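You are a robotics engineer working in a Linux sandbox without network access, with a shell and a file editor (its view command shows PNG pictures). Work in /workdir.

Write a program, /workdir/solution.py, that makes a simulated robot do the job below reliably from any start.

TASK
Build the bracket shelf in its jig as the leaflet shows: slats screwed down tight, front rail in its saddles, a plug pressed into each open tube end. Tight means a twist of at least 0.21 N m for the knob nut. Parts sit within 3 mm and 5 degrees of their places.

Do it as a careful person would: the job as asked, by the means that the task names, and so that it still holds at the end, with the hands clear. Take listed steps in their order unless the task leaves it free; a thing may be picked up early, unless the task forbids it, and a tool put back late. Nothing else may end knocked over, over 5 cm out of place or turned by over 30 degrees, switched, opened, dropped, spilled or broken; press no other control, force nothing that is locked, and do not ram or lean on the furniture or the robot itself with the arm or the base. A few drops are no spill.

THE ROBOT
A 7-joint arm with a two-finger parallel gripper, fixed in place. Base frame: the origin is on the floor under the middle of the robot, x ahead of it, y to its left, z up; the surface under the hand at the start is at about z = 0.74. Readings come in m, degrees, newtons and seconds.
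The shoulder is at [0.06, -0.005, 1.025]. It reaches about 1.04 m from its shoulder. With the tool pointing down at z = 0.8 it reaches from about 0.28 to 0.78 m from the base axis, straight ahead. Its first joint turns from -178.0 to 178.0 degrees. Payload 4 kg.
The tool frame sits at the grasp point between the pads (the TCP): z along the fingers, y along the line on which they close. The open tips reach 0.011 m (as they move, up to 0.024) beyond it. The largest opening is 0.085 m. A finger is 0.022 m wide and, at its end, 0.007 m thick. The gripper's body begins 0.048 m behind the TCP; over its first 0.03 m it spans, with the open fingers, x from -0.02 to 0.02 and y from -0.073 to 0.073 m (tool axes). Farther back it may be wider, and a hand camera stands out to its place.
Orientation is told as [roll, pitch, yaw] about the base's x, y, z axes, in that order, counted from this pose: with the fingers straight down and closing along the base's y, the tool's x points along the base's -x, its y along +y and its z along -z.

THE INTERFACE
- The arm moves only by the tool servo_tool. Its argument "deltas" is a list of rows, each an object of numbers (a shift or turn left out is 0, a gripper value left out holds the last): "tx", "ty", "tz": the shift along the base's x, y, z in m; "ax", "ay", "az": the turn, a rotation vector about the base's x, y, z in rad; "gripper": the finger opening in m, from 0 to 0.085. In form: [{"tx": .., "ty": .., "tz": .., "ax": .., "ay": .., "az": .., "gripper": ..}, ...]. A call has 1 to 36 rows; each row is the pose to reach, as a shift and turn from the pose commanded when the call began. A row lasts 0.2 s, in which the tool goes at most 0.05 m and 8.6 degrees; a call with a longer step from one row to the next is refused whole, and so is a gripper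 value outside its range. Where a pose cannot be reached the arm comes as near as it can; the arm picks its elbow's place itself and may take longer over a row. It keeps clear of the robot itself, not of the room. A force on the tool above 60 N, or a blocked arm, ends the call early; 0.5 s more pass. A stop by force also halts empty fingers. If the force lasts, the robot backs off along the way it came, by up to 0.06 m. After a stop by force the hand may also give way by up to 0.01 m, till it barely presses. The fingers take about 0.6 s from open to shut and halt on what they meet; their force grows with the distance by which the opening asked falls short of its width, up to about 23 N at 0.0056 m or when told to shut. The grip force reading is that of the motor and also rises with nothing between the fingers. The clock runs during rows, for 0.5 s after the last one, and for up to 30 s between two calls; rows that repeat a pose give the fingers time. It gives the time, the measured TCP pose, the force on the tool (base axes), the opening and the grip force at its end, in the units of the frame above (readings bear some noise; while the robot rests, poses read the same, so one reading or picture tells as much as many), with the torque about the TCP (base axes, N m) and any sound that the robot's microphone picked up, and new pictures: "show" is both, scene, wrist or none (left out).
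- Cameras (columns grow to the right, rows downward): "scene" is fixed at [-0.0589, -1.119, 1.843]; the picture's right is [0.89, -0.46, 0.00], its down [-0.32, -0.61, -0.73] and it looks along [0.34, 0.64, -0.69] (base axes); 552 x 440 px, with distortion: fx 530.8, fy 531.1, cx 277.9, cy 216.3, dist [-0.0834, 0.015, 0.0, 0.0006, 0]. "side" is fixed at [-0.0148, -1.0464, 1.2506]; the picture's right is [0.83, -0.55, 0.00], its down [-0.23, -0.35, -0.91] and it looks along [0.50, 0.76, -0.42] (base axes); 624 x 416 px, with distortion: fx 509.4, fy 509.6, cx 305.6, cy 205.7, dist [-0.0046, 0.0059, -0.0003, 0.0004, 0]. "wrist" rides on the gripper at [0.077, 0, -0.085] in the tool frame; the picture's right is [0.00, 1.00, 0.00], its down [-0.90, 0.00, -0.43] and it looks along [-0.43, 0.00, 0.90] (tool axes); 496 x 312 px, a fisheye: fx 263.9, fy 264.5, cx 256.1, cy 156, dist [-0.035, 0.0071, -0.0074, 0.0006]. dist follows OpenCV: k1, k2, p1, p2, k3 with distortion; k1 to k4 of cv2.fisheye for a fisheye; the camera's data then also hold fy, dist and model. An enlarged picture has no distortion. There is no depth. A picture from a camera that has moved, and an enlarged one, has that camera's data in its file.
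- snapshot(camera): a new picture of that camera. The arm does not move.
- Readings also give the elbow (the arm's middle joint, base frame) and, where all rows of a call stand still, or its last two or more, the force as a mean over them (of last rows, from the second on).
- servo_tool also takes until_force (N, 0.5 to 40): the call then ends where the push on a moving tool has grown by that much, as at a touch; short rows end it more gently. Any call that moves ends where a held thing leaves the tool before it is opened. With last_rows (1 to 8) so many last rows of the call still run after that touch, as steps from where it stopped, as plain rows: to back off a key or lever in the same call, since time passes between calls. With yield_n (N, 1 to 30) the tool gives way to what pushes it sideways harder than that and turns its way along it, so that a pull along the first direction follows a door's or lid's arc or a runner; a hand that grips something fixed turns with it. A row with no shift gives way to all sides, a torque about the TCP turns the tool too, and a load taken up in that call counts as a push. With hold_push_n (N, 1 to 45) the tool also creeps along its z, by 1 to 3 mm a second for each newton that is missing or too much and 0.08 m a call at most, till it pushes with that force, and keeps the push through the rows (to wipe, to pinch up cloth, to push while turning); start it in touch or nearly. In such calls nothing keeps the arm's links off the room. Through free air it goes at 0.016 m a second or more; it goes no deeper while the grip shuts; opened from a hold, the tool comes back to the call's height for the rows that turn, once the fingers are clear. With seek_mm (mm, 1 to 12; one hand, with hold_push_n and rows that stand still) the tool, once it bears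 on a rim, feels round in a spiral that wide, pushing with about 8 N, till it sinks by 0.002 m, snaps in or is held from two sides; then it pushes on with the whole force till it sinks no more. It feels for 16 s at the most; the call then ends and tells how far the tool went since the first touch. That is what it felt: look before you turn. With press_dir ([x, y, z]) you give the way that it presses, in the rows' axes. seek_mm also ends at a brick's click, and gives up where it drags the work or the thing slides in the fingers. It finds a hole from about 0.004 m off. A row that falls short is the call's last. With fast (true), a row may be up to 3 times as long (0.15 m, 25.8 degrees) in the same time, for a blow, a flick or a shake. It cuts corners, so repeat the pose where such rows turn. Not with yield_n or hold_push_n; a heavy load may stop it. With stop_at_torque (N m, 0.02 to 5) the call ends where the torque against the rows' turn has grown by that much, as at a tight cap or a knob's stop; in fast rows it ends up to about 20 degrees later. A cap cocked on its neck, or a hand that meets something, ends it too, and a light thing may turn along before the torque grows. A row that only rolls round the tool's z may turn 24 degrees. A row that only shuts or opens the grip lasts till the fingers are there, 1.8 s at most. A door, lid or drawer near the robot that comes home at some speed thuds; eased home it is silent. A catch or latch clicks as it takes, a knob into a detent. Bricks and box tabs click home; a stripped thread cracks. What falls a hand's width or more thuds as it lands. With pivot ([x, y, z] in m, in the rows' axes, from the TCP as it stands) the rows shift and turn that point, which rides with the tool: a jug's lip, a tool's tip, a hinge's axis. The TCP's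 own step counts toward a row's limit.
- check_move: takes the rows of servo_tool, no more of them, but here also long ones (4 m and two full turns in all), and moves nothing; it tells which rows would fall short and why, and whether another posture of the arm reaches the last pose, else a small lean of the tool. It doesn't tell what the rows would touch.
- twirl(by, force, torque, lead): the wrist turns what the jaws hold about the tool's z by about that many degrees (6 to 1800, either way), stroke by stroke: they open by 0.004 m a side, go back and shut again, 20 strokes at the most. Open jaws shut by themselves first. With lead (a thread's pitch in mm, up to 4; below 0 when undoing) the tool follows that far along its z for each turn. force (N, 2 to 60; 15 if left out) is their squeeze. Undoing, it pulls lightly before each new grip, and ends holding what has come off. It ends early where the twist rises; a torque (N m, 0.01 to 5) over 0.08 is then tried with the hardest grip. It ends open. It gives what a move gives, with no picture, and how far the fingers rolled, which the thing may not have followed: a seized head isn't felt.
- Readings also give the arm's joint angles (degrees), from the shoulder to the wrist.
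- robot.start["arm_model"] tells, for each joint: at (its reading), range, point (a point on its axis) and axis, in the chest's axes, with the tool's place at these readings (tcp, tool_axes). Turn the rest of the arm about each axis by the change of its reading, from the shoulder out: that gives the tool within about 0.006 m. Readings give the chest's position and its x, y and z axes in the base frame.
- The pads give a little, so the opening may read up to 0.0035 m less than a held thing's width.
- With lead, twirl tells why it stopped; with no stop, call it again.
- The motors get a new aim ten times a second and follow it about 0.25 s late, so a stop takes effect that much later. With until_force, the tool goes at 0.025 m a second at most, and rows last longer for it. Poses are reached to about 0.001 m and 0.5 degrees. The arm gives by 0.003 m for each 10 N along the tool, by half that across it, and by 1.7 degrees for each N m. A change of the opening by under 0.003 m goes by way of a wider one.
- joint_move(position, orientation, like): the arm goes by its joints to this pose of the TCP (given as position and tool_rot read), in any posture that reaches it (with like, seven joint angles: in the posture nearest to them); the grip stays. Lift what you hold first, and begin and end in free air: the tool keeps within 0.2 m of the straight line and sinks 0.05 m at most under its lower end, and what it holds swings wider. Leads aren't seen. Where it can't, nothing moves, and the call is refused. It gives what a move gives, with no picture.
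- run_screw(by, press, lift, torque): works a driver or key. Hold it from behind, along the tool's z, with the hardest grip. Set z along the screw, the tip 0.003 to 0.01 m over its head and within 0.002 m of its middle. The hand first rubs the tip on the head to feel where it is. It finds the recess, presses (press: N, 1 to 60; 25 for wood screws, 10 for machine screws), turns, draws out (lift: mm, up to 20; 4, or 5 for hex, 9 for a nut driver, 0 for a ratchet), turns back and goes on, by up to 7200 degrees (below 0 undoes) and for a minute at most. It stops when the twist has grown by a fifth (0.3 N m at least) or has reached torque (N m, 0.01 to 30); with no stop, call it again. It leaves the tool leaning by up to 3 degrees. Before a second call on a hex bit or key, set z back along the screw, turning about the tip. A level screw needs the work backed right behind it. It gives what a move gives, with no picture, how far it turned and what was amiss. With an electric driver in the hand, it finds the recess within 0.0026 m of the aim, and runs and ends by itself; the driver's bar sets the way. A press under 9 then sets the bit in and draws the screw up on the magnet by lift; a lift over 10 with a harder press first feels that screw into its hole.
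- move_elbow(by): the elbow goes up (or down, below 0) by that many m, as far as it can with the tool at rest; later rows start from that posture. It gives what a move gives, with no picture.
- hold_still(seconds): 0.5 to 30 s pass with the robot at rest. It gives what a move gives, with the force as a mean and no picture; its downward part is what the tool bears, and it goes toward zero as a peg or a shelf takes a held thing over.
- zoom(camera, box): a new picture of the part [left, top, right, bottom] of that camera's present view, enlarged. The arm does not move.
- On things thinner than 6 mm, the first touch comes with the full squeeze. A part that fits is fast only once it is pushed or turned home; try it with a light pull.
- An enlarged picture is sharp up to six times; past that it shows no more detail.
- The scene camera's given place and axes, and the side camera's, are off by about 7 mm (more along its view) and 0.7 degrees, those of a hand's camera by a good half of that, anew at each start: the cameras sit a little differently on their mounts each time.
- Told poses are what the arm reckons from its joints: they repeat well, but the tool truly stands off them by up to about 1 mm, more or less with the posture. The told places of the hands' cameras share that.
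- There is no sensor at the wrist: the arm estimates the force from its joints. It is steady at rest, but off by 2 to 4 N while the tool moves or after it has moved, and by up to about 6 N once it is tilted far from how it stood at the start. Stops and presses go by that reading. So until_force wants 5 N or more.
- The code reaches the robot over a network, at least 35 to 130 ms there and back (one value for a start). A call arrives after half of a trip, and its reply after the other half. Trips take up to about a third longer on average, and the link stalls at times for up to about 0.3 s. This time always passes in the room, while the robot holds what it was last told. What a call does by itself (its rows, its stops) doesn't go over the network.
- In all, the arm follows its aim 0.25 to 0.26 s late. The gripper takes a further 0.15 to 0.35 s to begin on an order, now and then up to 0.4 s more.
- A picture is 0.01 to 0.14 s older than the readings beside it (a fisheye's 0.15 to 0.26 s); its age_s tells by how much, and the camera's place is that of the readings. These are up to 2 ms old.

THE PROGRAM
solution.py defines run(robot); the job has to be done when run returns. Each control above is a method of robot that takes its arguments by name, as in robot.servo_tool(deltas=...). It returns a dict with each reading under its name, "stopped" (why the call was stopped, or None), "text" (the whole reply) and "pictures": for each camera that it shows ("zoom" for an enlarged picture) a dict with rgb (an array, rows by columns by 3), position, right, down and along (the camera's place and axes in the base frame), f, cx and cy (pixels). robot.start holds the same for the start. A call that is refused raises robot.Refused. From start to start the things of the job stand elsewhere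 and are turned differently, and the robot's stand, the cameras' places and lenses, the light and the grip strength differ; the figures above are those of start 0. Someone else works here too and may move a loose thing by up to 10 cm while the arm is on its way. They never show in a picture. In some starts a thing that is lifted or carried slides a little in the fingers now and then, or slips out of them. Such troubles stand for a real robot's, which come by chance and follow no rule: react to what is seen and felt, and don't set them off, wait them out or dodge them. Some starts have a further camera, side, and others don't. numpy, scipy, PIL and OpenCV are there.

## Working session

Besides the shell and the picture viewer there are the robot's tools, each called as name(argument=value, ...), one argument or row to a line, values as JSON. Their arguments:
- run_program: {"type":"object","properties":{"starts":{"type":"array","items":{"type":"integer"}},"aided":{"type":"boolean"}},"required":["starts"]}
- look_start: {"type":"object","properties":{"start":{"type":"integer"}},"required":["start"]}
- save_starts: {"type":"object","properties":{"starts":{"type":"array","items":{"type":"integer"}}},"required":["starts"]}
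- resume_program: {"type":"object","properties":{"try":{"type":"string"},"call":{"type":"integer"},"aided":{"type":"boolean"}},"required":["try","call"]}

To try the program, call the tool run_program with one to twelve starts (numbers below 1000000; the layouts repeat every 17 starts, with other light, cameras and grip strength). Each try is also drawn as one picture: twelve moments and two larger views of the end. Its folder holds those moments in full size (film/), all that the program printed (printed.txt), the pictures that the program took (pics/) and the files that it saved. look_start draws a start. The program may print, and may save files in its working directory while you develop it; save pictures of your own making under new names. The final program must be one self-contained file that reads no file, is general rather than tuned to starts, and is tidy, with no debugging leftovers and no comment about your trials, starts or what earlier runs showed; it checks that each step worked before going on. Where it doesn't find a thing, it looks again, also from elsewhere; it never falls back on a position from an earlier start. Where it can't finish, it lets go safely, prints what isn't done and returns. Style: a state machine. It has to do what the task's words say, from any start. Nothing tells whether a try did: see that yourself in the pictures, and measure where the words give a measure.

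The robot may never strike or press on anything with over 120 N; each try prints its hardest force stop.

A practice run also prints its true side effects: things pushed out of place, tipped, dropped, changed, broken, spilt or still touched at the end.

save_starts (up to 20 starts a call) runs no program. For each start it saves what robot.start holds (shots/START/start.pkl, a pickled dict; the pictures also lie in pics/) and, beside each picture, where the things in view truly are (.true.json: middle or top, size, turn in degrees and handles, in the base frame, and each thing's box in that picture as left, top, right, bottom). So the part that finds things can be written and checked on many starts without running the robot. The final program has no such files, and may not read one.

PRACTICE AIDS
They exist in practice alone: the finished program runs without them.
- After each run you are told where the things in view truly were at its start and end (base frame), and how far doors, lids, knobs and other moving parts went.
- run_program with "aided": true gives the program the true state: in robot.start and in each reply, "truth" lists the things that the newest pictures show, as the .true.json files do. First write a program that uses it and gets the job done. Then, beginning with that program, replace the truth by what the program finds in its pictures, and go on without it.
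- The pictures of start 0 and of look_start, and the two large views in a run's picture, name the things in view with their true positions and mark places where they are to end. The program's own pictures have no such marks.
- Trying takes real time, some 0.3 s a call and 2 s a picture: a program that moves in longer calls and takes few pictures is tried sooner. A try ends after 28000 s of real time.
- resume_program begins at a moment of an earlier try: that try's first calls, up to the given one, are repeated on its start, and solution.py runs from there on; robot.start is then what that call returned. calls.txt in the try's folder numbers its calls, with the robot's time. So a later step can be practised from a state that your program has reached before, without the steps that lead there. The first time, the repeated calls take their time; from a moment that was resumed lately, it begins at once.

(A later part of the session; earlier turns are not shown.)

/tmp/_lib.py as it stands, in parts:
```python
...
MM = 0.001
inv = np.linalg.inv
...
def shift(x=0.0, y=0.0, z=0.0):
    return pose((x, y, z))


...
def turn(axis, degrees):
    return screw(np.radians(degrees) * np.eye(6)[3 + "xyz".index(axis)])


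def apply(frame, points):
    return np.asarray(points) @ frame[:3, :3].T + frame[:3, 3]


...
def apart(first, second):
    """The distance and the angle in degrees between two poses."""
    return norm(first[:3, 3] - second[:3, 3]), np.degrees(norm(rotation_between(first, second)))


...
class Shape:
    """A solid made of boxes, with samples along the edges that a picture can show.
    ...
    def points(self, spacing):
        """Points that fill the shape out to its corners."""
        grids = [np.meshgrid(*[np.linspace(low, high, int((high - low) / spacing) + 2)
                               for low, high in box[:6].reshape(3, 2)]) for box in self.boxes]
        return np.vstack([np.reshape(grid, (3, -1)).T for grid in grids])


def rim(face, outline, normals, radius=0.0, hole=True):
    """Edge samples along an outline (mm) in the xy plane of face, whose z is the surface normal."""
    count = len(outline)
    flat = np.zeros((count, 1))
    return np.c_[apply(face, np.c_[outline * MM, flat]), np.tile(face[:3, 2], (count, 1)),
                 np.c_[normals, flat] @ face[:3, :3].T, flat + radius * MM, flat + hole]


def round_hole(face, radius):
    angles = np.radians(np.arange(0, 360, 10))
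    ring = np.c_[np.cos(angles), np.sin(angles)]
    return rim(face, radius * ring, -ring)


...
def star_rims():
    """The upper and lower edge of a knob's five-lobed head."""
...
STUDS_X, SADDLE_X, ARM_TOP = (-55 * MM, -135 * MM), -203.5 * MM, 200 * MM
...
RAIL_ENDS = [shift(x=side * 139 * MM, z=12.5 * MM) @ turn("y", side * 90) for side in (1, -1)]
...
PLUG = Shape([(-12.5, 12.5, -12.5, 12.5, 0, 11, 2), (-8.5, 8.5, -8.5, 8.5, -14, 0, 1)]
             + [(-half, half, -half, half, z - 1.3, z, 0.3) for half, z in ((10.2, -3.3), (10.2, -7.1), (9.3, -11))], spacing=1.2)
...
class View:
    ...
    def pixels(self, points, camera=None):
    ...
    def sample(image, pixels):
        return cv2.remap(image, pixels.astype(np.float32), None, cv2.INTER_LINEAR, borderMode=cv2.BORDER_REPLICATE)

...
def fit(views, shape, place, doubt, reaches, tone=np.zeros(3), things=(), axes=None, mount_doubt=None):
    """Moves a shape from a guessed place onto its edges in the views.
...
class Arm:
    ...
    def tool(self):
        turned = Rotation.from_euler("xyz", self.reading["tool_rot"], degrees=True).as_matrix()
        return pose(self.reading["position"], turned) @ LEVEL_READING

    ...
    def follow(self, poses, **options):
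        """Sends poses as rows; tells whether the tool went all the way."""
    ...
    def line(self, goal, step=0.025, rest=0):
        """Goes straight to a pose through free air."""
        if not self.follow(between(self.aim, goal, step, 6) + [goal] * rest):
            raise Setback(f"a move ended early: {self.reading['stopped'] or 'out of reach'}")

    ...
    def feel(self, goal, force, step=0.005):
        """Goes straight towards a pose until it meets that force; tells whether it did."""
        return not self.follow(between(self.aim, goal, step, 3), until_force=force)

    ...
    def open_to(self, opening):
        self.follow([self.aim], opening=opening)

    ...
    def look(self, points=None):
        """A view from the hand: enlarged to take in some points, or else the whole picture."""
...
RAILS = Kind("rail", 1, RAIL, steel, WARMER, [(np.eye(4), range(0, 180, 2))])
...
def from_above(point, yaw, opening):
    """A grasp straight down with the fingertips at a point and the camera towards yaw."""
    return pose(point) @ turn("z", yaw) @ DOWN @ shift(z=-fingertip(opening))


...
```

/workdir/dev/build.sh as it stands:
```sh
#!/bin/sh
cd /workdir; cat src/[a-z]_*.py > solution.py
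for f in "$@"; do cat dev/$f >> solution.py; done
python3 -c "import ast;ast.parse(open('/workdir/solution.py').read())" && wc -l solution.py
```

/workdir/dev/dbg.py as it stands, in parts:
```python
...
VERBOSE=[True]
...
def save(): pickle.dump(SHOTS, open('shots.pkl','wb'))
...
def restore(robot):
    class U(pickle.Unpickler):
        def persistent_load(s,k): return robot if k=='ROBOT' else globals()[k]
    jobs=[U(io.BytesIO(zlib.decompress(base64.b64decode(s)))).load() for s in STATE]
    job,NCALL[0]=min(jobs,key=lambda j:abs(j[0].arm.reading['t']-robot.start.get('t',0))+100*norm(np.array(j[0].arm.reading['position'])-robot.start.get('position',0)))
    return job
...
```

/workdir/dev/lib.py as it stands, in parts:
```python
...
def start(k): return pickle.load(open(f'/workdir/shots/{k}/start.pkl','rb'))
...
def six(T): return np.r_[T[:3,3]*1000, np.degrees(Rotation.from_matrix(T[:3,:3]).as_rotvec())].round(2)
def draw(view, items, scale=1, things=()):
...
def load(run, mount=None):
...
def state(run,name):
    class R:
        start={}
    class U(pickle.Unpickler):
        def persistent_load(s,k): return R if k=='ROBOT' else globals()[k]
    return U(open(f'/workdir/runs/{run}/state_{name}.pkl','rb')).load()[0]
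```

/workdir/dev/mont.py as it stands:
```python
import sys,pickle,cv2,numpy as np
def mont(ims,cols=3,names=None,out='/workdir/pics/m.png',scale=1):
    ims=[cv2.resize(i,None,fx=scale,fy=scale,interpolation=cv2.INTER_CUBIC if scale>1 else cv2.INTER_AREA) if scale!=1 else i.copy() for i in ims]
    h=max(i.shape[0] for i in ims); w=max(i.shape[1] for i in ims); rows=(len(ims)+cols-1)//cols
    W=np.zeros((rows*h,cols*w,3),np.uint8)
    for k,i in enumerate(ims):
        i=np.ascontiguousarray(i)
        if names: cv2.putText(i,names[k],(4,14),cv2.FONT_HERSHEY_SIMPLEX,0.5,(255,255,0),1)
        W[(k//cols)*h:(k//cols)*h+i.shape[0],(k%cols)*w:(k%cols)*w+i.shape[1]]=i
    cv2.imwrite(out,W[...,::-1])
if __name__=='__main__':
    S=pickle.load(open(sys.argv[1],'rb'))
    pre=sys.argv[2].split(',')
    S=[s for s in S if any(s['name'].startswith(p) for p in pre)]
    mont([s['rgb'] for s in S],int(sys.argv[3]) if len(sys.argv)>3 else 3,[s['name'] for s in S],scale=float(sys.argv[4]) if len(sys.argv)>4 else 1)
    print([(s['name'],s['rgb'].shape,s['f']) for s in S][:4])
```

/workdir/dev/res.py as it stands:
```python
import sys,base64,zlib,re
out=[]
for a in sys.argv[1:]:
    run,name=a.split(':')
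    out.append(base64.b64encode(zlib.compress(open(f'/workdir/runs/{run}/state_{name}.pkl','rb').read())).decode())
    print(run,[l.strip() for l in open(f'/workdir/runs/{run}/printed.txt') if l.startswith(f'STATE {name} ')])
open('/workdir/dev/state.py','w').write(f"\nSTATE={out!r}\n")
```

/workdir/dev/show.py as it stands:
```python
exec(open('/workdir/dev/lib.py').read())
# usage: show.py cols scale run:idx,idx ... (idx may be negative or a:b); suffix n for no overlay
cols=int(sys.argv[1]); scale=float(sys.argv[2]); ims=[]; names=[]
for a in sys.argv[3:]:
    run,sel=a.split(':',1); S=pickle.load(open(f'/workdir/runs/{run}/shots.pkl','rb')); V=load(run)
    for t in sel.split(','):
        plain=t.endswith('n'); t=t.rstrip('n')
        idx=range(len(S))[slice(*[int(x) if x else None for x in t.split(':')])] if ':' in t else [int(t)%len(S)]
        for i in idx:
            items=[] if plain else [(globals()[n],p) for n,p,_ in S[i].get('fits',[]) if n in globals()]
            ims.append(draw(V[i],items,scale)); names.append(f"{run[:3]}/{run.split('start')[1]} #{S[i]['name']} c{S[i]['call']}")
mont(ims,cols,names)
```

View /workdir/pics/leafB.png

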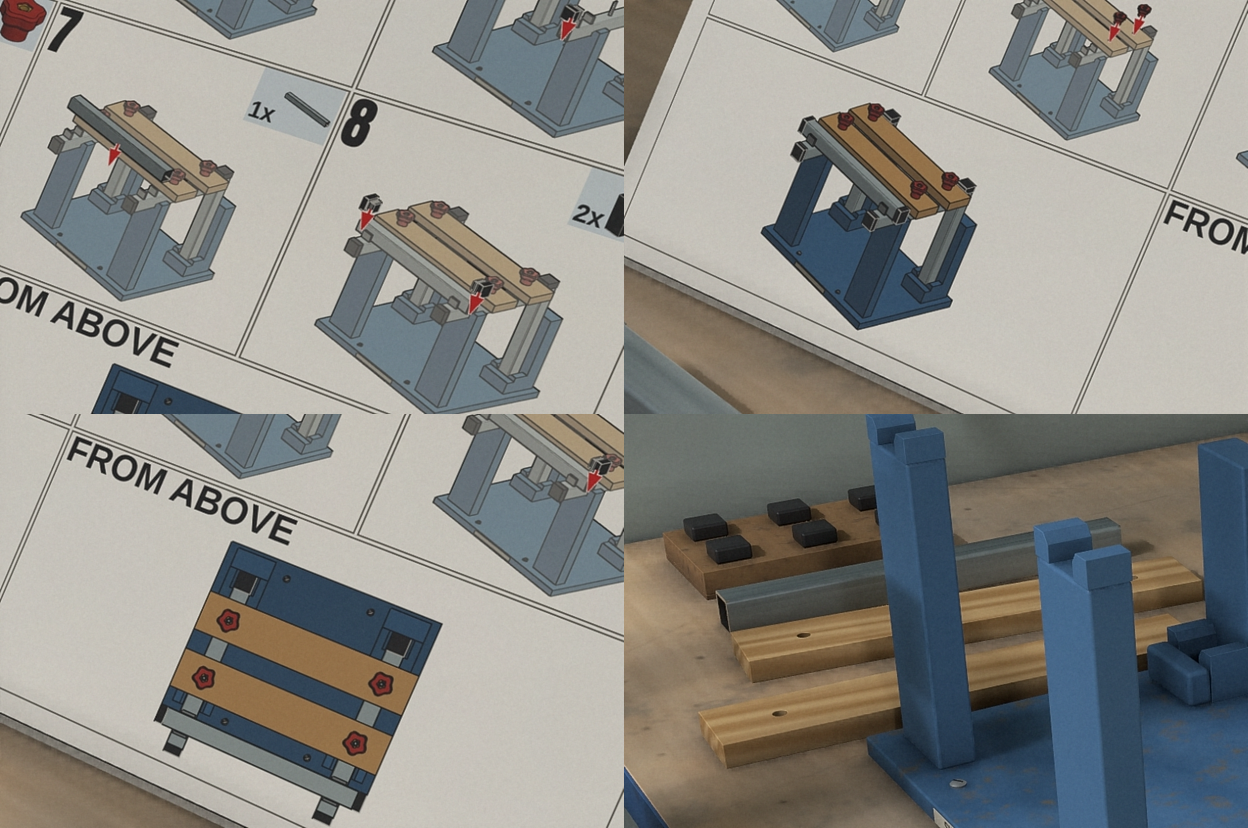

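```bash
cd /workdir; cat > /tmp/a.py <<'EOF'
exec(open('/workdir/dev/lib.py').read())
job=state('031_start0','before'); arm=job.arm; bench=job.bench
rail=[p for p in bench.parts if p.kind is RAILS][0]
e=max(RAIL_ENDS,key=lambda e:(rail.place@e)[1,3])
end=max((rail.place@e@turn('z',a) for a in (0,90,180,270)),key=lambda f:f[2,0])
ims=[]
for run in ('031_start0','032_start0'):
  V=load(run)
  for v in V:
    if not hasattr(v,'tool'): continue
    P=v.tool@inv(arm.grasp)
    P2,ag,_=fit([v],Shape([(-12.5,12.5,-12.5,12.5,0,11,2)],spacing=1.2),P,(1,0.3,1,0.5,1,1),(2,1,0.7),axes=v.tool@shift(z=0.015))
    # brightness profile along the top face centre line
    zs=np.arange(-0.03,0.02,0.0001)
    pts=apply(end,np.c_[np.full(len(zs),0.0125),np.zeros(len(zs)),zs])
    b=v.sample(v.rgb,v.pixels(pts)[None])[0].mean(axis=1)
    k=np.argmin(np.diff(b)); 
    print(run,v.name,'plug',six(inv(end)@P2),round(ag,2),'rail end',round(zs[k]*1000,1),'gap',round((inv(end)@P2)[2,3]*1000-zs[k]*1000,1))
v=V[-1]
ims=[cv2.resize(np.clip(v.picture['rgb'].astype(float)*3,0,255).astype(np.uint8)[200:420,100:400],None,fx=3,fy=3,interpolation=cv2.INTER_CUBIC)]
mont(ims,1)
EOF
python3 /tmp/a.py
```

```text
031_start0 0 plug [10.29  0.35 45.69 -0.48 -0.48  0.2 ] 0.93 rail end 2.4 gap 43.3
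031_start0 1 plug [ 0.69 -0.04  8.67  0.54  0.14  0.06] 0.93 rail end -2.7 gap 11.4
031_start0 2 plug [ 0.73  0.26  1.79 -0.03  0.49 -0.14] 0.93 rail end -6.1 gap 7.9
031_start0 3 plug [ 0.8   0.36  0.02  0.41 -0.08  0.08] 0.92 rail end -6.1 gap 6.1
031_start0 4 plug [ 0.51  0.26 -2.66 -0.09  0.2  -0.28] 0.93 rail end -6.1 gap 3.4
031_start0 5 plug [ 0.63  0.15 -5.39  0.41  0.26 -0.  ] 0.93 rail end -7.5 gap 2.1
032_start0 0 plug [ 1.01  0.14  8.47  0.56  0.16 -0.  ] 0.92 rail end -1.9 gap 10.4
032_start0 1 plug [ 0.98  0.41  1.9  -0.    0.61 -0.18] 0.93 rail end -2.0 gap 3.9
032_start0 2 plug [ 0.75 -0.27  0.37  0.42 -0.12  0.11] 0.92 rail end -1.9 gap 2.3
032_start0 3 plug [ 0.87 -0.02 -2.78 -0.05  0.31 -0.11] 0.93 rail end -5.0 gap 2.2
032_start0 4 plug [ 0.58  0.07 -6.41  0.44  0.33 -0.08] 0.92 rail end -8.5 gap 2.1
032_start0 5 plug [  0.98   0.2  -11.58   0.41  -0.13   0.13] 0.93 rail end -14.0 gap 2.4
```

View /workdir/pics/m.png

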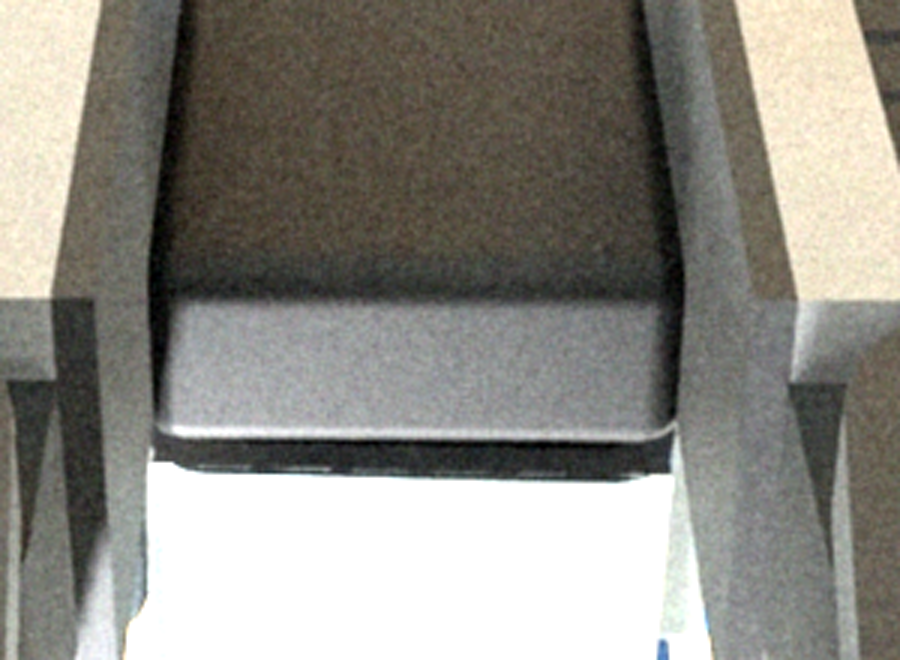

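```bash
cd /workdir; cat > dev/x5.py <<'EOF'

def run(robot):
    job=restore(robot); arm,bench,hand=job.arm,job.bench,job.hand; arm.heard=''
    J=bench.jig.place
    rail=[p for p in bench.parts if p.kind is RAILS][0]
    VERBOSE[0]=False
    try:
        T=lambda x,y,z: J@shift(SADDLE_X+x,y,0.212)@turn('z',90)@from_above((0,0,z),0,0.025)
        T=lambda x,y,z,a=min((0,180),key=lambda a:apart(T(0,0,0)@turn('z',a),arm.aim)[1]),T=T: T(x,y,z)@turn('z',a)
        arm.line(T(0,0,0.008)); arm.open_to(0)
        for y in (1,2,3,4,2):
            arm.follow([T(0,y*MM,0.009)]*3); arm.follow([T(0,y*MM,0.006),T(0,y*MM,0.004),T(0,y*MM,0.004),T(0,y*MM,0.004)]); print(y,arm.reading['position'],arm.reading['mean force'],arm.heard)
        arm.open_to(0.042); arm.line(T(0,0.002,0.04)); arm.open_to(0)
        arm.feel(T(0,0.002,0.01),35); arm.follow([arm.aim]*3); print(arm.reading['position'],arm.reading['mean force'],arm.heard)
        arm.line(T(0,0.002,0.06))
    finally:
        save()
EOF
python3 dev/res.py 028_start0:rail; dev/build.sh dbg.py state.py x5.py; grep -B4 -A2 "snap" runs/018_start0/printed.txt | cut -c1-330
```

```text
028_start0 ['STATE rail call 299 t 365.0']
1203 solution.py
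  [145] servo 1  t=199.9 p=[518.2 8.5 996.0] F=[1.2 3.0 1.1] w=24.8 
  [149] servo 7 {'until_force': 6} t=201.6 p=[518.0 8.7 991.1] F=[0.5 2.6 2.2] w=24.8 stopped in row 5: the force on the tool changed by as much as was asked; the commanded pose now lies on the row's line, as far along as the tool got
short 0.013478415032910473
  [150] servo 1  t=202.3 p=[518.0 8.6 991.1] F=[0.8 1.9 1.6] w=24.8 
  [153] servo 10 {'hold_push_n': 20 'seek_mm': 4} t=206.1 p=[518.4 9.3 977.4] F=[-0.5 1.8 0.6] w=24.8 the tool went since the first touch: [0.0003, 0.0004, -0.0136] | heard: snap | stopped in row 10: it sank and bears again, or is held from two sides; the commanded pose is now the measured one
t: 206.1
position: [0.5184, 0.0093, 0.9774]
--
joints allow a turn about the tool's z of: [90.0, -320.0]
the tool went since the first touch: [0.0003, 0.0004, -0.0136]
chest position: [-0.0001, 0.0002, 1.0248]
chest axes: [[1.0, 0.0, 0.0], [0.0, 1.0, 0.0], [0.0, 0.0, 1.0]]
heard: snap
stopped in row 10: it sank and bears again, or is held from two sides; the commanded pose is now the measured one
short -0.00022158496708946096 [-0.72 -0.34  0.18 -0.27 -0.66 -0.08]
--
  [192] servo 1  t=246.3 p=[517.8 -211.6 994.7] F=[0.9 2.9 1.5] w=24.8 
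  [195] servo 6 {'until_force': 6} t=248.2 p=[518.0 -210.8 977.8] F=[0.9 2.7 3.5] w=24.8 
short 0.0009024403352049237
  [196] servo 1  t=249.0 p=[517.9 -210.9 977.8] F=[1.1 2.9 3.3] w=24.8 
  [199] servo 10 {'hold_push_n': 20 'seek_mm': 4} t=251.2 p=[518.0 -211.3 976.6] F=[2.1 1.7 2.0] w=24.8 the tool went since the first touch: [0.0001, -0.0002, -0.0009] | heard: snap | stopped in row 8: it sank and bears again, or is held from two sides; the commanded pose is now the measured one
t: 251.2
position: [0.518, -0.2113, 0.9766]
--
joints allow a turn about the tool's z of: [160.0, -290.0]
the tool went since the first touch: [0.0001, -0.0002, -0.0009]
chest position: [-0.0001, 0.0002, 1.0248]
chest axes: [[1.0, 0.0, 0.0], [0.0, 1.0, 0.0], [0.0, 0.0, 1.0]]
heard: snap
stopped in row 8: it sank and bears again, or is held from two sides; the commanded pose is now the measured one
short -0.00029755966479505513 [ 0.13  0.23  0.3   0.03 -1.33 -0.12]
```

resume_program(
  try="028_start0",
  call=299,
)

```text
start 0: the program ran to its end; ended at 388 s after 18 calls; force stops 0; side effects: none; picture: runs/033_start0/film.png
truly, at the start (base frame, m): shelf bracket middle [0.448, -0.417, 0.752], turned 170.0 degrees; shelf bracket middle [0.38, -0.51, 0.752], turned 159.0 degrees; pine slat middle [0.396, 0.097, 0.747], turned -2.0 degrees; pine slat middle [0.446, 0.203, 0.747], turned -5.0 degrees; front rail middle [0.446, 0.283, 0.752], turned -1.0 degrees; knob nut middle [0.258, -0.121, 0.75], turned 43.0 degrees; knob nut middle [0.489, -0.468, 0.75], turned -84.0 degrees; knob nut middle [0.354, -0.455, 0.75], turned -56.0 degrees; knob nut middle [0.39, -0.541, 0.75], turned -108.0 degrees; tube plug middle [0.338, 0.426, 0.758], turned -90.0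 degrees; tube plug middle [0.338, 0.37, 0.758], turned -90.0 degrees; tube plug middle [0.398, 0.426, 0.758], turned -90.0 degrees; tube plug middle [0.398, 0.37, 0.758], turned -90.0 degrees; tube plug middle [0.458, 0.426, 0.758], turned -90.0 degrees; tube plug middle [0.458, 0.37, 0.758], turned -90.0 degrees
truly, at the end (base frame, m): shelf bracket middle [0.406, 0.008, 0.866], turned -90.0 degrees; shelf bracket middle [0.406, -0.212, 0.866], turned -90.0 degrees; pine slat middle [0.465, -0.103, 0.959], turned -90.0 degrees; pine slat middle [0.446, 0.203, 0.747], turned -5.0 degrees; front rail middle [0.314, -0.101, 0.964], turned -90.0 degrees; knob nut middle [0.258, -0.121, 0.75], turned 43.0 degrees; knob nut middle [0.489, -0.468, 0.75], turned -84.0 degrees; knob nut middle [0.354, -0.455, 0.75], turned -56.0 degrees; knob nut middle [0.39, -0.541, 0.75], turned -108.0 degrees; tube plug middle [0.519, -0.212, 0.951], turned -180.0 degrees; tube plug middle [0.519, 0.008, 0.951], turned -180.0 degrees; tube plug middle [0.398, 0.426, 0.758], turned -90.0 degrees; tube plug middle [0.398, 0.37, 0.758], turned -90.0 degrees; tube plug middle [0.458, 0.426, 0.758], turned -90.0 degrees
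1 [0.315, -0.1015, 0.9759] [-6.42, 1.57, 9.93] 
2 [0.315, -0.0996, 0.9761] [-6.14, 1.22, 8.86] 
3 [0.3151, -0.0992, 0.9761] [-5.84, 1.1, 9.21] 
4 [0.315, -0.0975, 0.9761] [-5.61, 0.74, 9.66] 
2 [0.3149, -0.0989, 0.9759] [-4.38, 2.63, 9.98] 
[0.3162, -0.0995, 1.001] [0.07, 1.37, 2.12]
```

```bash
cd /workdir; cat > dev/x4.py <<'EOF'

def run(robot):
    job=restore(robot); arm,bench,hand=job.arm,job.bench,job.hand; arm.heard=''
    J=bench.jig.place
    rail=[p for p in bench.parts if p.kind is RAILS][0]; plug=arm.held
    VERBOSE[0]=False
    try:
            e=max(RAIL_ENDS,key=lambda e:(rail.place@e)[1,3])
            def end(): return max((rail.place@e@turn('z',a) for a in (0,90,180,270)),key=lambda f:f[2,0])
            def tool(x=0,z=0,y=0): return end()@shift(x*MM,y*MM,z*MM)@arm.grasp
            def say(n): print(n,arm.reading.get('mean force'),six(inv(end())@arm.tool@inv(arm.grasp)),arm.heard)
            X=0.8
            arm.follow([tool(X,18),tool(X,14),tool(X,10),tool(X,10),tool(X,10)]); say('in')
            arm.follow([tool(X,-8)]*3); say('tap')
            arm.look(apply(end(),PLUG.points(1)*1.8))
            if not arm.heard:
                for x in (-1,-2,-3,-4):
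                    arm.follow([tool(x,-8)]*3); say(x)
                for d in (-10,-12,-14,-16):
                    arm.follow([tool(-4,d)]*3); say(d)
                    if arm.heard: break
            arm.look(apply(end(),PLUG.points(1)*1.8))
    finally:
        save()
EOF
python3 dev/res.py 031_start0:before; dev/build.sh dbg.py state.py x4.py
```

```text
031_start0 ['STATE before call 335 t 429.3']
1210 solution.py
```

resume_program(
  try="031_start0",
  call=335,
)

```text
start 0: the program ran to its end; ended at 442 s after 13 calls; force stops 0; side effects: shelf plug3 is still touched; picture: runs/034_start0/film.png
truly, at the start (base frame, m): shelf bracket middle [0.448, -0.417, 0.752], turned 170.0 degrees; shelf bracket middle [0.38, -0.51, 0.752], turned 159.0 degrees; pine slat middle [0.396, 0.097, 0.747], turned -2.0 degrees; pine slat middle [0.446, 0.203, 0.747], turned -5.0 degrees; front rail middle [0.446, 0.283, 0.752], turned -1.0 degrees; knob nut middle [0.258, -0.121, 0.75], turned 43.0 degrees; knob nut middle [0.489, -0.468, 0.75], turned -84.0 degrees; knob nut middle [0.354, -0.455, 0.75], turned -56.0 degrees; knob nut middle [0.39, -0.541, 0.75], turned -108.0 degrees; tube plug middle [0.338, 0.426, 0.758], turned -90.0 degrees; tube plug middle [0.338, 0.37, 0.758], turned -90.0 degrees; tube plug middle [0.398, 0.426, 0.758], turned -90.0 degrees; tube plug middle [0.398, 0.37, 0.758], turned -90.0 degrees; tube plug middle [0.458, 0.426, 0.758], turned -90.0 degrees; tube plug middle [0.458, 0.37, 0.758], turned -90.0 degrees
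truly, at the end (base frame, m): shelf bracket middle [0.406, 0.008, 0.866], turned -90.0 degrees; shelf bracket middle [0.406, -0.212, 0.866], turned -90.0 degrees; pine slat middle [0.465, -0.102, 0.959], turned -90.0 degrees; pine slat middle [0.446, 0.203, 0.747], turned -5.0 degrees; front rail middle [0.314, -0.116, 0.964], turned -90.0 degrees; knob nut middle [0.258, -0.121, 0.75], turned 43.0 degrees; knob nut middle [0.489, -0.468, 0.75], turned -84.0 degrees; knob nut middle [0.354, -0.455, 0.75], turned -56.0 degrees; knob nut middle [0.39, -0.541, 0.75], turned -108.0 degrees; tube plug middle [0.518, -0.212, 0.951], turned -180.0 degrees; tube plug middle [0.519, 0.008, 0.951], turned -180.0 degrees; tube plug middle [0.398, 0.426, 0.758], turned -90.0 degrees; tube plug middle [0.314, 0.021, 0.964], turned 0.0 degrees; tube plug middle [0.458, 0.426, 0.758], turned -90.0 degrees; tube plug middle [0.458, 0.37, 0.758], turned -90.0 degrees
in [1.57, 1.89, 0.44] [ 1.2  -0.36 10.47  0.35 -0.08 -0.04] 
tap [0.97, 2.08, 1.0] [ 1.1   0.16 -7.13  0.35 -0.08 -0.04] 
-1 [0.8, 3.89, 4.73] [ 0.7   0.22 -7.34 -0.25 -0.08 -0.04] 
-2 [0.02, 4.06, 7.54] [ 0.62  0.22 -7.47 -0.25 -0.18 -0.04] 
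-3 [-0.69, 3.99, 9.98] [ 0.42  0.15 -7.36 -0.25 -0.18 -0.14] 
-4 [-1.43, 3.91, 12.1] [ 0.22  0.25 -7.36 -0.25 -0.18 -0.14] 
-10 [-0.93, 6.82, 9.99] [ 0.38  0.17 -8.82 -0.15  0.02 -0.14] 
-12 [-1.78, 5.64, 9.84] [  0.3    0.27 -10.54  -0.15  -0.08  -0.14] 
-14 [-2.83, 6.74, 12.02] [  0.63  -0.07 -11.67  -0.46   0.22  -0.24] heard: snap
```

```bash
cd /workdir; for r in 018 026 027 028; do echo "#### $r"; awk '/^STATE=/{f=1;next} f' runs/${r}_start0/solution.py | cut -c1-260; done; grep -v "^  \[2[0-6]" runs/027_start0/printed.txt | cut -c1-330 | tail -30
```

```text
#### 018

def run(robot):
    job=restore(robot); arm,bench,hand=job.arm,job.bench,job.hand
    try:
        for side in SIDES:
            br=job.built[side]
            plug=min(bench.loose(PLUGS),key=lambda p:norm(p.middle[:2]))
            hand.pick(plug,[(from_above((0,0,0.002),yaw,0.025),0) for yaw in (0,90,180,270)],0.042,0.025,hover=0.05)
            def goals(): return [br.place@UPRIGHT_END@turn('z',a) for a in (0,90,180,270)]
            k=int(np.argmin([bench.cost([raised(g@arm.grasp,0.04),g@arm.grasp]) for g in goals()]))
            g=goals()[k]@arm.grasp
            bench.go([g@shift(-0.025,0,-0.03),g])
            v=arm.look(np.vstack([apply(goals()[k],PLUG.points(1)),apply(arm.aim@inv(arm.grasp),PLUG.points(1))]))
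            hand.check_grasp(v,(2,0.3,1,0.5,3,0.5),(3,2,1,0.7))
            br.place,ag,_=fit([v],BRACKET,br.place,(2,2,0.7,0,0,0),(3,2,1,0.7),things=[plug],axes=br.place@UPRIGHT_END)
            g=goals()[k]@arm.grasp
            arm.line(raised(g,0.02)); arm.settle(raised(g,0.018))
            arm.look(apply(goals()[k],PLUG.points(1)*1.5)); peek(arm,'a',g[:3,3],30)
            touched=arm.feel(raised(g,0.0),6,step=0.003); print('short',arm.short_of(g,(0,0,-1)))
            arm.look(apply(goals()[k],PLUG.points(1)*1.5)); peek(arm,'b',g[:3,3],30)
            arm.follow([arm.aim]*10,hold_push_n=20,seek_mm=4); print(arm.reading['text']); arm.aim=arm.tool; print('short',arm.short_of(g,(0,0,-1)),six(inv(g)@arm.tool))
            arm.look(apply(goals()[k],PLUG.points(1)*1.5)); peek(arm,'c',g[:3,3],30)
            hand.release(0.04,back=0.04); plug.loose=False
            arm.open_to(0)
            top=from_above((0,0,0.01),0,0); top=pose(apply(goals()[k],top[:3,3]),g[:3,:3])
            arm.line(raised(top,0.018))
            for f in (10,10,10,10):
                arm.feel(raised(top,-0.015),f,step=0.002); print('short',arm.short_of(top,(0,0,-1))); peek(arm,'d',g[:3,3],30)
                if abs(arm.reading['ft_force'][2])>35: break
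            arm.line(raised(top,0.04)); arm.open_to(0.06)
            arm.look(apply(goals()[k],PLUG.points(1)*1.5)); snap(job,'plug'+side)
    finally:
        save()
#### 026

def run(robot):
    job=restore(robot); arm,bench,hand=job.arm,job.bench,job.hand; arm.heard=''
    J=bench.jig.place
    try:
        slat=min(bench.loose(SLATS),key=lambda p:norm(p.middle-J[:3,3]))
        hand.pick(slat,[(turn("z",a)@from_above((x,0,z),0,0.055),100*x+1000*z) for a in (0,180) for x in (0.032,0.05) for z in (0.003,0.0075)],0.065,0.055,hover=0.08)
        a=min((0,180),key=lambda a:apart(turn('z',a)@from_above((0.028,0,0.002),0,0.055),arm.grasp)[1]); arm.grasp=turn('z',-a)@arm.grasp
        seats=[J@shift(STUDS_X[0],0,0.212)@turn('z',a) for a in (90,-90)]
        seat=min(seats,key=lambda s:bench.cost([raised(s@arm.grasp,0.05),s@arm.grasp]))
        bench.go([seat@shift(0,0.04,0.05)@arm.grasp,seat@arm.grasp])
        v=arm.look(); hand.check_grasp(v,(2,0.3,1,0.3,1,0.5),(3,2,1,0.7))
        v=arm.look(apply(seat,[[0.11,0,0],[0.11,0,0.028],[0.11,0.05,0.065]])); hand.check_grasp(v,(2,0.3,1,0.3,1,0.5),(3,2,1,0.7))
        arm.settle(raised(seat@arm.grasp,0.031))
        arm.look(apply(seat,[[0.11,0,0.046]])); peek(arm,'a',apply(seat,[0,0,0.03]),90)
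        print(six(inv(seat@arm.grasp)@arm.tool))
        arm.feel(raised(seat@arm.grasp,-0.003),8); print('short',arm.short_of(seat@arm.grasp,(0,0,-1)))
        arm.look(apply(seat,[[0.11,0,0.02]])); peek(arm,'b',apply(seat,[0,0,0.03]),90)
        if arm.short_of(seat@arm.grasp,(0,0,-1))>0.004:
            arm.follow([arm.aim]*10,hold_push_n=10,seek_mm=3); arm.aim=arm.tool; print('short',arm.short_of(seat@arm.grasp,(0,0,-1)))
            arm.look(apply(seat,[[0.11,0,0.02]])); peek(arm,'b',apply(seat,[0,0,0.03]),90)
        if arm.short_of(seat@arm.grasp,(0,0,-1))<0.004:
            hand.release(0.065); slat.loose=False; slat.place=seat
            for x in (0.11,-0.11): bench.look_at(seat@shift(x,0,0.015),0.15,(0,90,180,270),(0,),apply(seat,[[x-0.01,0,0.015],[x+0.01,0,0.015]]))
            snap(job,'slat')
    finally:
        save()
#### 027

def run(robot):
    job=restore(robot); arm,bench,hand=job.arm,job.bench,job.hand; arm.heard=''
    J=bench.jig.place
    try:
        knob=min(bench.loose(KNOBS),key=lambda p:norm(p.middle-J[:3,3]-[0,-0.3,0]))
        hand.pick(knob,[(turn("z",a)@from_above((0.0015,0,0.009),y,0.029),0) for a in range(0,360,72) for y in (90,-90)],0.045,0.029,hover=0.06)
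        seats=[job.built['right'].place@shift(STUDS_X[0],0,0.215)@turn('z',a) for a in range(0,360,30)]
        seat=min(seats,key=lambda s:bench.cost([raised(s@arm.grasp,0.04),s@arm.grasp]))
        g=seat@arm.grasp
        bench.go([g@shift(-0.025,0,-0.03),g])
        v=arm.look(np.vstack([apply(seat,[[0,0,0],[0,0,0.013]]),apply(arm.aim@inv(arm.grasp),KNOB.points(1)*1.4)])); hand.check_grasp(v,(2,1,1,1,2,10),(3,2,1,0.7))
        g=seat@arm.grasp
        arm.line(raised(g,0.02)); arm.settle(raised(g,0.016))
        arm.look(apply(seat,KNOB.points(1)*1.5)); peek(arm,'a',g[:3,3],30)
        arm.feel(g,6,step=0.003); print('short',arm.short_of(g,(0,0,-1))); peek(arm,'b',g[:3,3],30)
        arm.follow([arm.aim]*6,hold_push_n=8,seek_mm=3); arm.aim=arm.tool; print('short',arm.short_of(g,(0,0,-1))); peek(arm,'c',g[:3,3],30)
        snap(job,'onstud')
        for i in range(4):
            r=arm.call('twirl',by=1800,lead=1.0,torque=0.3); print(r['text']); print('short',arm.short_of(g,(0,0,-1))); peek(arm,'d',g[:3,3],30)
            if r['stopped']: break
        print([k for k in r])
    finally:
        save()
#### 028

def run(robot):
    job=restore(robot); arm,bench,hand=job.arm,job.bench,job.hand; arm.heard=''
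    J=bench.jig.place
    try:
        rail=bench.loose(RAILS)[0]
        hand.pick(rail,[(turn("z",a)@from_above((x,0,0.008),0,0.025),100*x) for a in (0,180) for x in (0,)],0.042,0.025,hover=0.1)
        seats=[J@shift(SADDLE_X-0.001,0,0.212)@turn('z',a) for a in (90,-90)]
        seat=min(seats,key=lambda s:bench.cost([raised(s@arm.grasp,0.05),s@arm.grasp]))
        bench.go([raised(seat@arm.grasp,0.05),seat@arm.grasp])
        v=arm.look(); hand.check_grasp(v,(2,0.3,1,0.3,1,0.5),(3,2,1,0.7))
        g=seat@arm.grasp
        arm.settle(raised(g,0.018)); peek(arm,'a',apply(seat,[0,0,0.01]),110)
        arm.feel(raised(g,-0.003),8); print('short',arm.short_of(g,(0,0,-1))); peek(arm,'a',apply(seat,[0,0,0.01]),110)
        snap(job,'railin')
        for f in (15,25):
            arm.feel(raised(g,-0.015),f); print('short',arm.short_of(g,(0,0,-1)))
        peek(arm,'a',apply(seat,[0,0,0.01]),110)
        home=arm.tool; arm.aim=home
        for d in (1,2,3,4,5,0):
            arm.follow([shift(y=d*MM)@home]*3); print(arm.reading['mean force'])
        for d in (2,4,6,0):
            arm.follow([shift(z=d*MM)@home]*3); print(arm.reading['mean force'])
        hand.release(0.042); rail.loose=False; snap(job,'rail')
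    finally:
        save()
ft_force: [0.0, 0.7, 0.5]
mean force: [0.05, 0.29, 0.52]
ft_torque: [-0.23, 0.0, -0.06]
gripper_width: 0.0429
grip_force: 0.0
joint angles: [12.8, 33.9, 69.0, 88.7, -33.0, 80.1, -174.9]
elbow: [0.296, 0.0441, 1.3709]
chest position: [-0.0001, 0.0002, 1.0248]
chest axes: [[1.0, 0.0, 0.0], [0.0, 1.0, 0.0], [0.0, 0.0, 1.0]]
fingers rolled: 760.0
strokes: 5
short 0.0034473192160259236
  [292] twirl  {'by': 1800 'lead': 1.0 'torque': 0.3} t=550.2 p=[462.6 -213.2 998.3] F=[-1.4 1.7 -0.3] w=43.5 stopped: the twist at the wrist rose to the torque asked for
t: 550.2
position: [0.4626, -0.2132, 0.9983]
tool_rot: [-0.2, -1.4, 34.3]
ft_force: [-1.4, 1.7, -0.3]
mean force: [-1.44, 2.09, -0.24]
ft_torque: [-0.33, -0.19, 0.06]
gripper_width: 0.0435
grip_force: 0.0
joint angles: [-0.7, 24.8, 41.9, 89.4, -18.5, 71.9, -100.2]
elbow: [0.2399, -0.009, 1.4049]
chest position: [-0.0001, 0.0002, 1.0248]
chest axes: [[1.0, 0.0, 0.0], [0.0, 1.0, 0.0], [0.0, 0.0, 1.0]]
fingers rolled: 677.0
strokes: 6
stopped: the twist at the wrist rose to the torque asked for
short 0.0009473192160259769
['stopped', 'text', 't', 'position', 'tool_rot', 'ft_force', 'mean force', 'ft_torque', 'gripper_width', 'grip_force', 'joint angles', 'elbow', 'chest position', 'chest axes', 'fingers rolled', 'strokes', 'pictures']
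```

```bash
cd /workdir; tail -22 runs/026_start0/printed.txt | cut -c1-200; python3 dev/show.py 4 0.8 026_start0:0: 027_start0:0:4 028_start0:0:3; nproc; free -g
```

```text
  [234] joint   t=297.8 p=[503.9 -135.0 1028.4] F=[1.8 2.5 0.5] w=54.7 
  [235] servo 1  t=298.5 p=[504.2 -134.7 1028.6] F=[1.3 2.4 0.5] w=54.7 
  fit SLAT [ 0.38 -0.19 -0.4   0.04  0.3  -0.02] 0.98
  [237] servo 1  t=299.4 p=[504.2 -134.7 1028.6] F=[1.5 2.6 0.6] w=54.7 
  fit SLAT [-0.17 -0.   -0.16  0.02  0.24 -0.02] 0.84
  [239] servo 6  t=301.2 p=[463.7 -134.5 1010.0] F=[0.2 3.1 0.3] w=54.7 
  [240] servo 2  t=302.2 p=[464.8 -134.3 1009.2] F=[0.1 2.8 0.6] w=54.7 
  [241] servo 2  t=303.2 p=[463.7 -134.2 1009.0] F=[0.8 3.1 -0.6] w=54.7 
  [242] servo 1  t=303.9 p=[463.9 -134.2 1009.2] F=[0.6 3.0 -0.5] w=54.7 
[ -0.43   0.12 -30.87  -0.09   0.08  -0.02]
  [246] servo 7 {'until_force': 8} t=306.4 p=[464.3 -134.4 979.1] F=[0.0 2.1 0.1] w=54.7 stopped in row 7: the force on the tool changed by as much as was asked; the commanded pose now lies on the row
short 0.0007722712808555521
  [247] servo 1  t=307.1 p=[464.3 -134.4 979.1] F=[0.0 1.9 0.6] w=54.7 
  [250] servo 1  t=308.4 p=[464.3 -134.4 979.1] F=[0.1 1.6 0.4] w=65.6 
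  [251] servo 4  t=309.8 p=[464.1 -134.7 1029.2] F=[1.2 2.0 -0.1] w=65.6 
  [252] joint   t=311.5 p=[452.2 -159.5 1068.9] F=[-0.6 2.3 1.3] w=65.6 
  [253] joint   t=313.0 p=[463.8 -179.3 1006.3] F=[-0.3 2.7 0.1] w=65.6 
  [254] servo 1  t=313.7 p=[463.8 -179.4 1006.6] F=[-0.8 2.7 0.2] w=65.6 
  [256] joint   t=315.4 p=[477.8 -68.2 1061.8] F=[-0.6 2.7 0.2] w=65.6 
  [257] joint   t=317.0 p=[463.9 40.6 1006.9] F=[-0.9 2.7 0.9] w=65.6 
  [258] servo 1  t=317.7 p=[464.0 40.4 1006.5] F=[-1.2 3.1 1.0] w=65.6 
STATE slat call 259 t 317.7
2
               total        used        free      shared  buff/cache   available
Mem:               3           0           3           0           0           3
Swap:              0           0           0
```

View /workdir/pics/m.png

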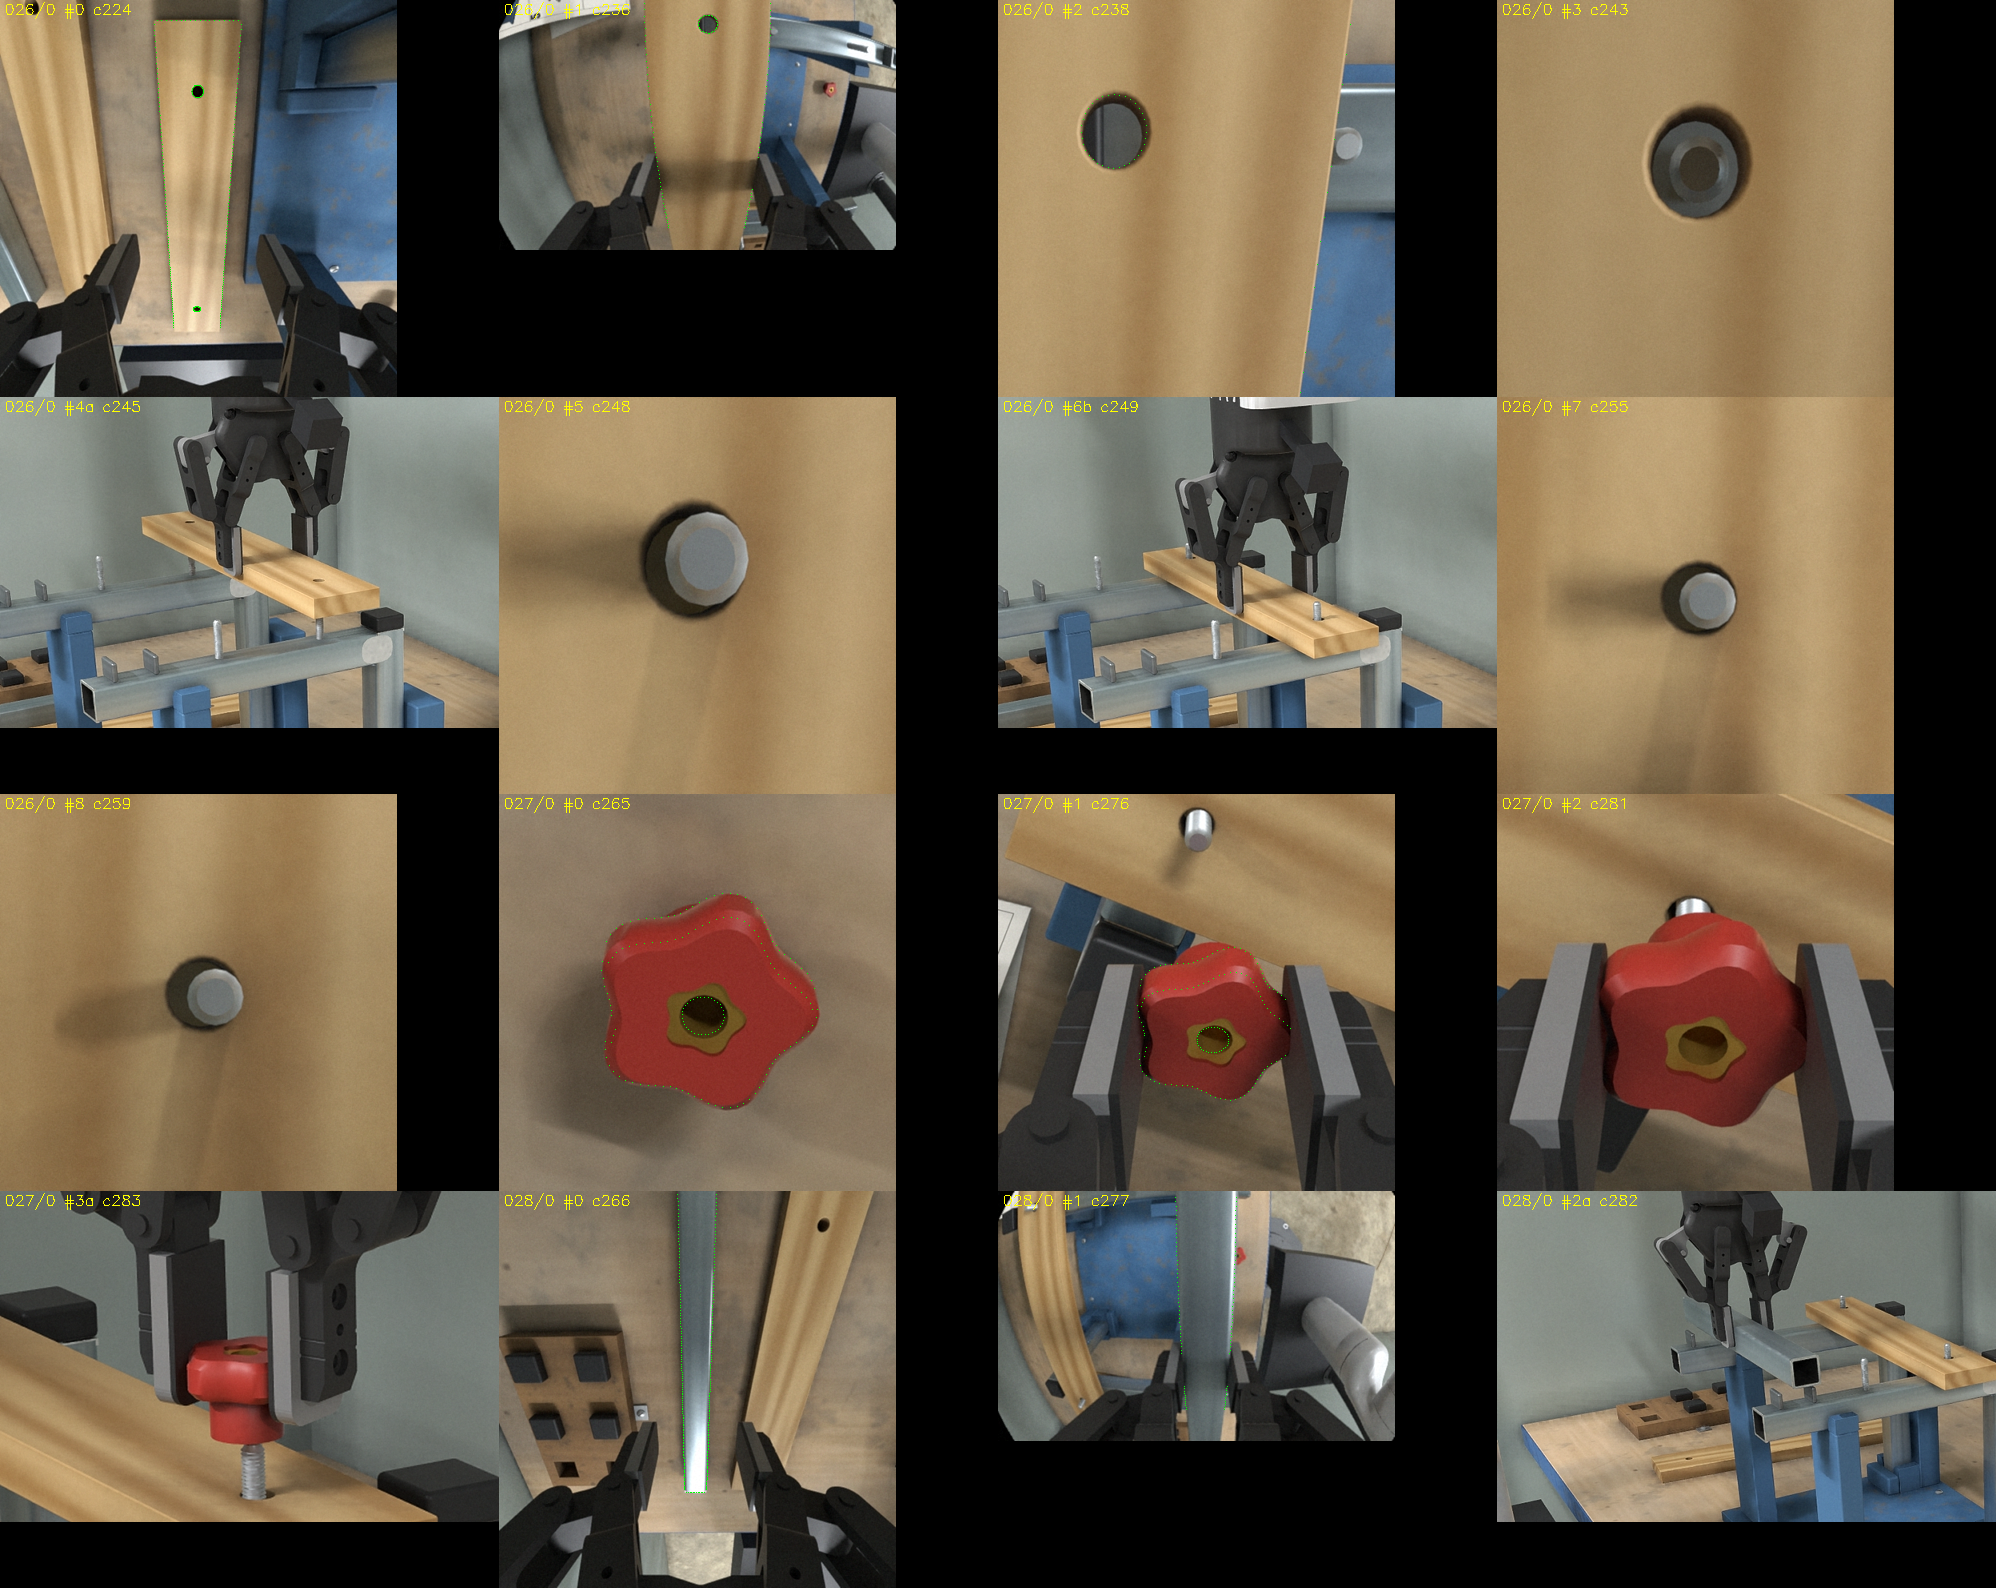

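```bash
cd /workdir; cat > /tmp/a.py <<'EOF'
exec(open('/workdir/dev/lib.py').read())
def ring(face,radius,rounding=0.0):
    a=np.radians(np.arange(0,360,10)); r=np.c_[np.cos(a),np.sin(a)]
    return rim(face,radius*r,r,rounding,hole=False)
S=pickle.load(open('/workdir/runs/027_start0/shots.pkl','rb')); V=load('027_start0')
job=state('027_start0','onstud'); seat=job.built['right'].place@shift(STUDS_X[0],0,0.215)
ims=[]
for r in (9,10,11):
    K=Shape([(-11, 11, -11, 11, 11, 20, 0), (-6, 6, -6, 6, 0, 11, 0)],star_rims()+[round_hole(shift(z=20.3 * MM), 2.9),ring(turn('x',180),r,1.0)],box_edges=False)
    P=S[1]['fits'][0][1]
    P2,ag,_=fit([V[2]],K,V[2].tool@inv(V[1].tool)@P,(1,1,1,1,1,3),(2,1,.7)); print(r,ag)
    ims.append(draw(V[2],[(K,P2)]))
ST=Shape([(-3,3,-3,3,0,12,2.9)],[ring(shift(z=0.012),3),ring(shift(z=0.013),2),round_hole(np.eye(4),4.4)],bars=True,spacing=0.8)
for v in [V[1]]+load('026_start0')[7:8]:
    P,ag,_=fit([v],ST,seat,(2,2,0.5,0,0,0),(4,2,1,0.7)); print(six(inv(seat)@P),ag); ims.append(draw(v,[(ST,P)]))
V=load('026_start0')
for r in (4.0,4.2,4.4,4.6):
    SL=Shape([(-150, 150, -27.5, 27.5, 0, 15, 1.0)],[round_hole(shift(x=x * MM, z=15 * MM), r) for x in (-110, 110)], spacing=3)
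    S6=pickle.load(open('/workdir/runs/026_start0/shots.pkl','rb'))
    print(r,[round(fit([V[i]],SL,S6[i]['fits'][0][1],(1,1,.5,.3,.3,.5),(2,1,.7))[1],2) for i in (0,1,2)])
ims.append(draw(V[2],[(SL,S6[2]['fits'][0][1])]))
mont(ims,3)
print(start(0)['arm_model']['range'])
EOF
python3 /tmp/a.py
```

```text
9 0.8981924017536201
10 0.9105863982385586
11 0.8439756571382718
[ 1.21 -0.65 -0.04  0.    0.    0.  ] 0.9742081294296788
[-0.24 -0.35 -0.01  0.    0.    0.  ] 0.9095254063606262
4.0 [np.float64(1.0), np.float64(0.98), np.float64(0.86)]
4.2 [np.float64(1.0), np.float64(0.98), np.float64(1.0)]
4.4 [np.float64(0.96), np.float64(0.98), np.float64(1.0)]
4.6 [np.float64(0.92), np.float64(0.87), np.float64(0.73)]
[[-175.0, 175.0], [-126.0, 126.0], [-175.0, 175.0], [2.0, 145.0], [-175.0, 175.0], [-117.0, 117.0], [-175.0, 175.0]]
```

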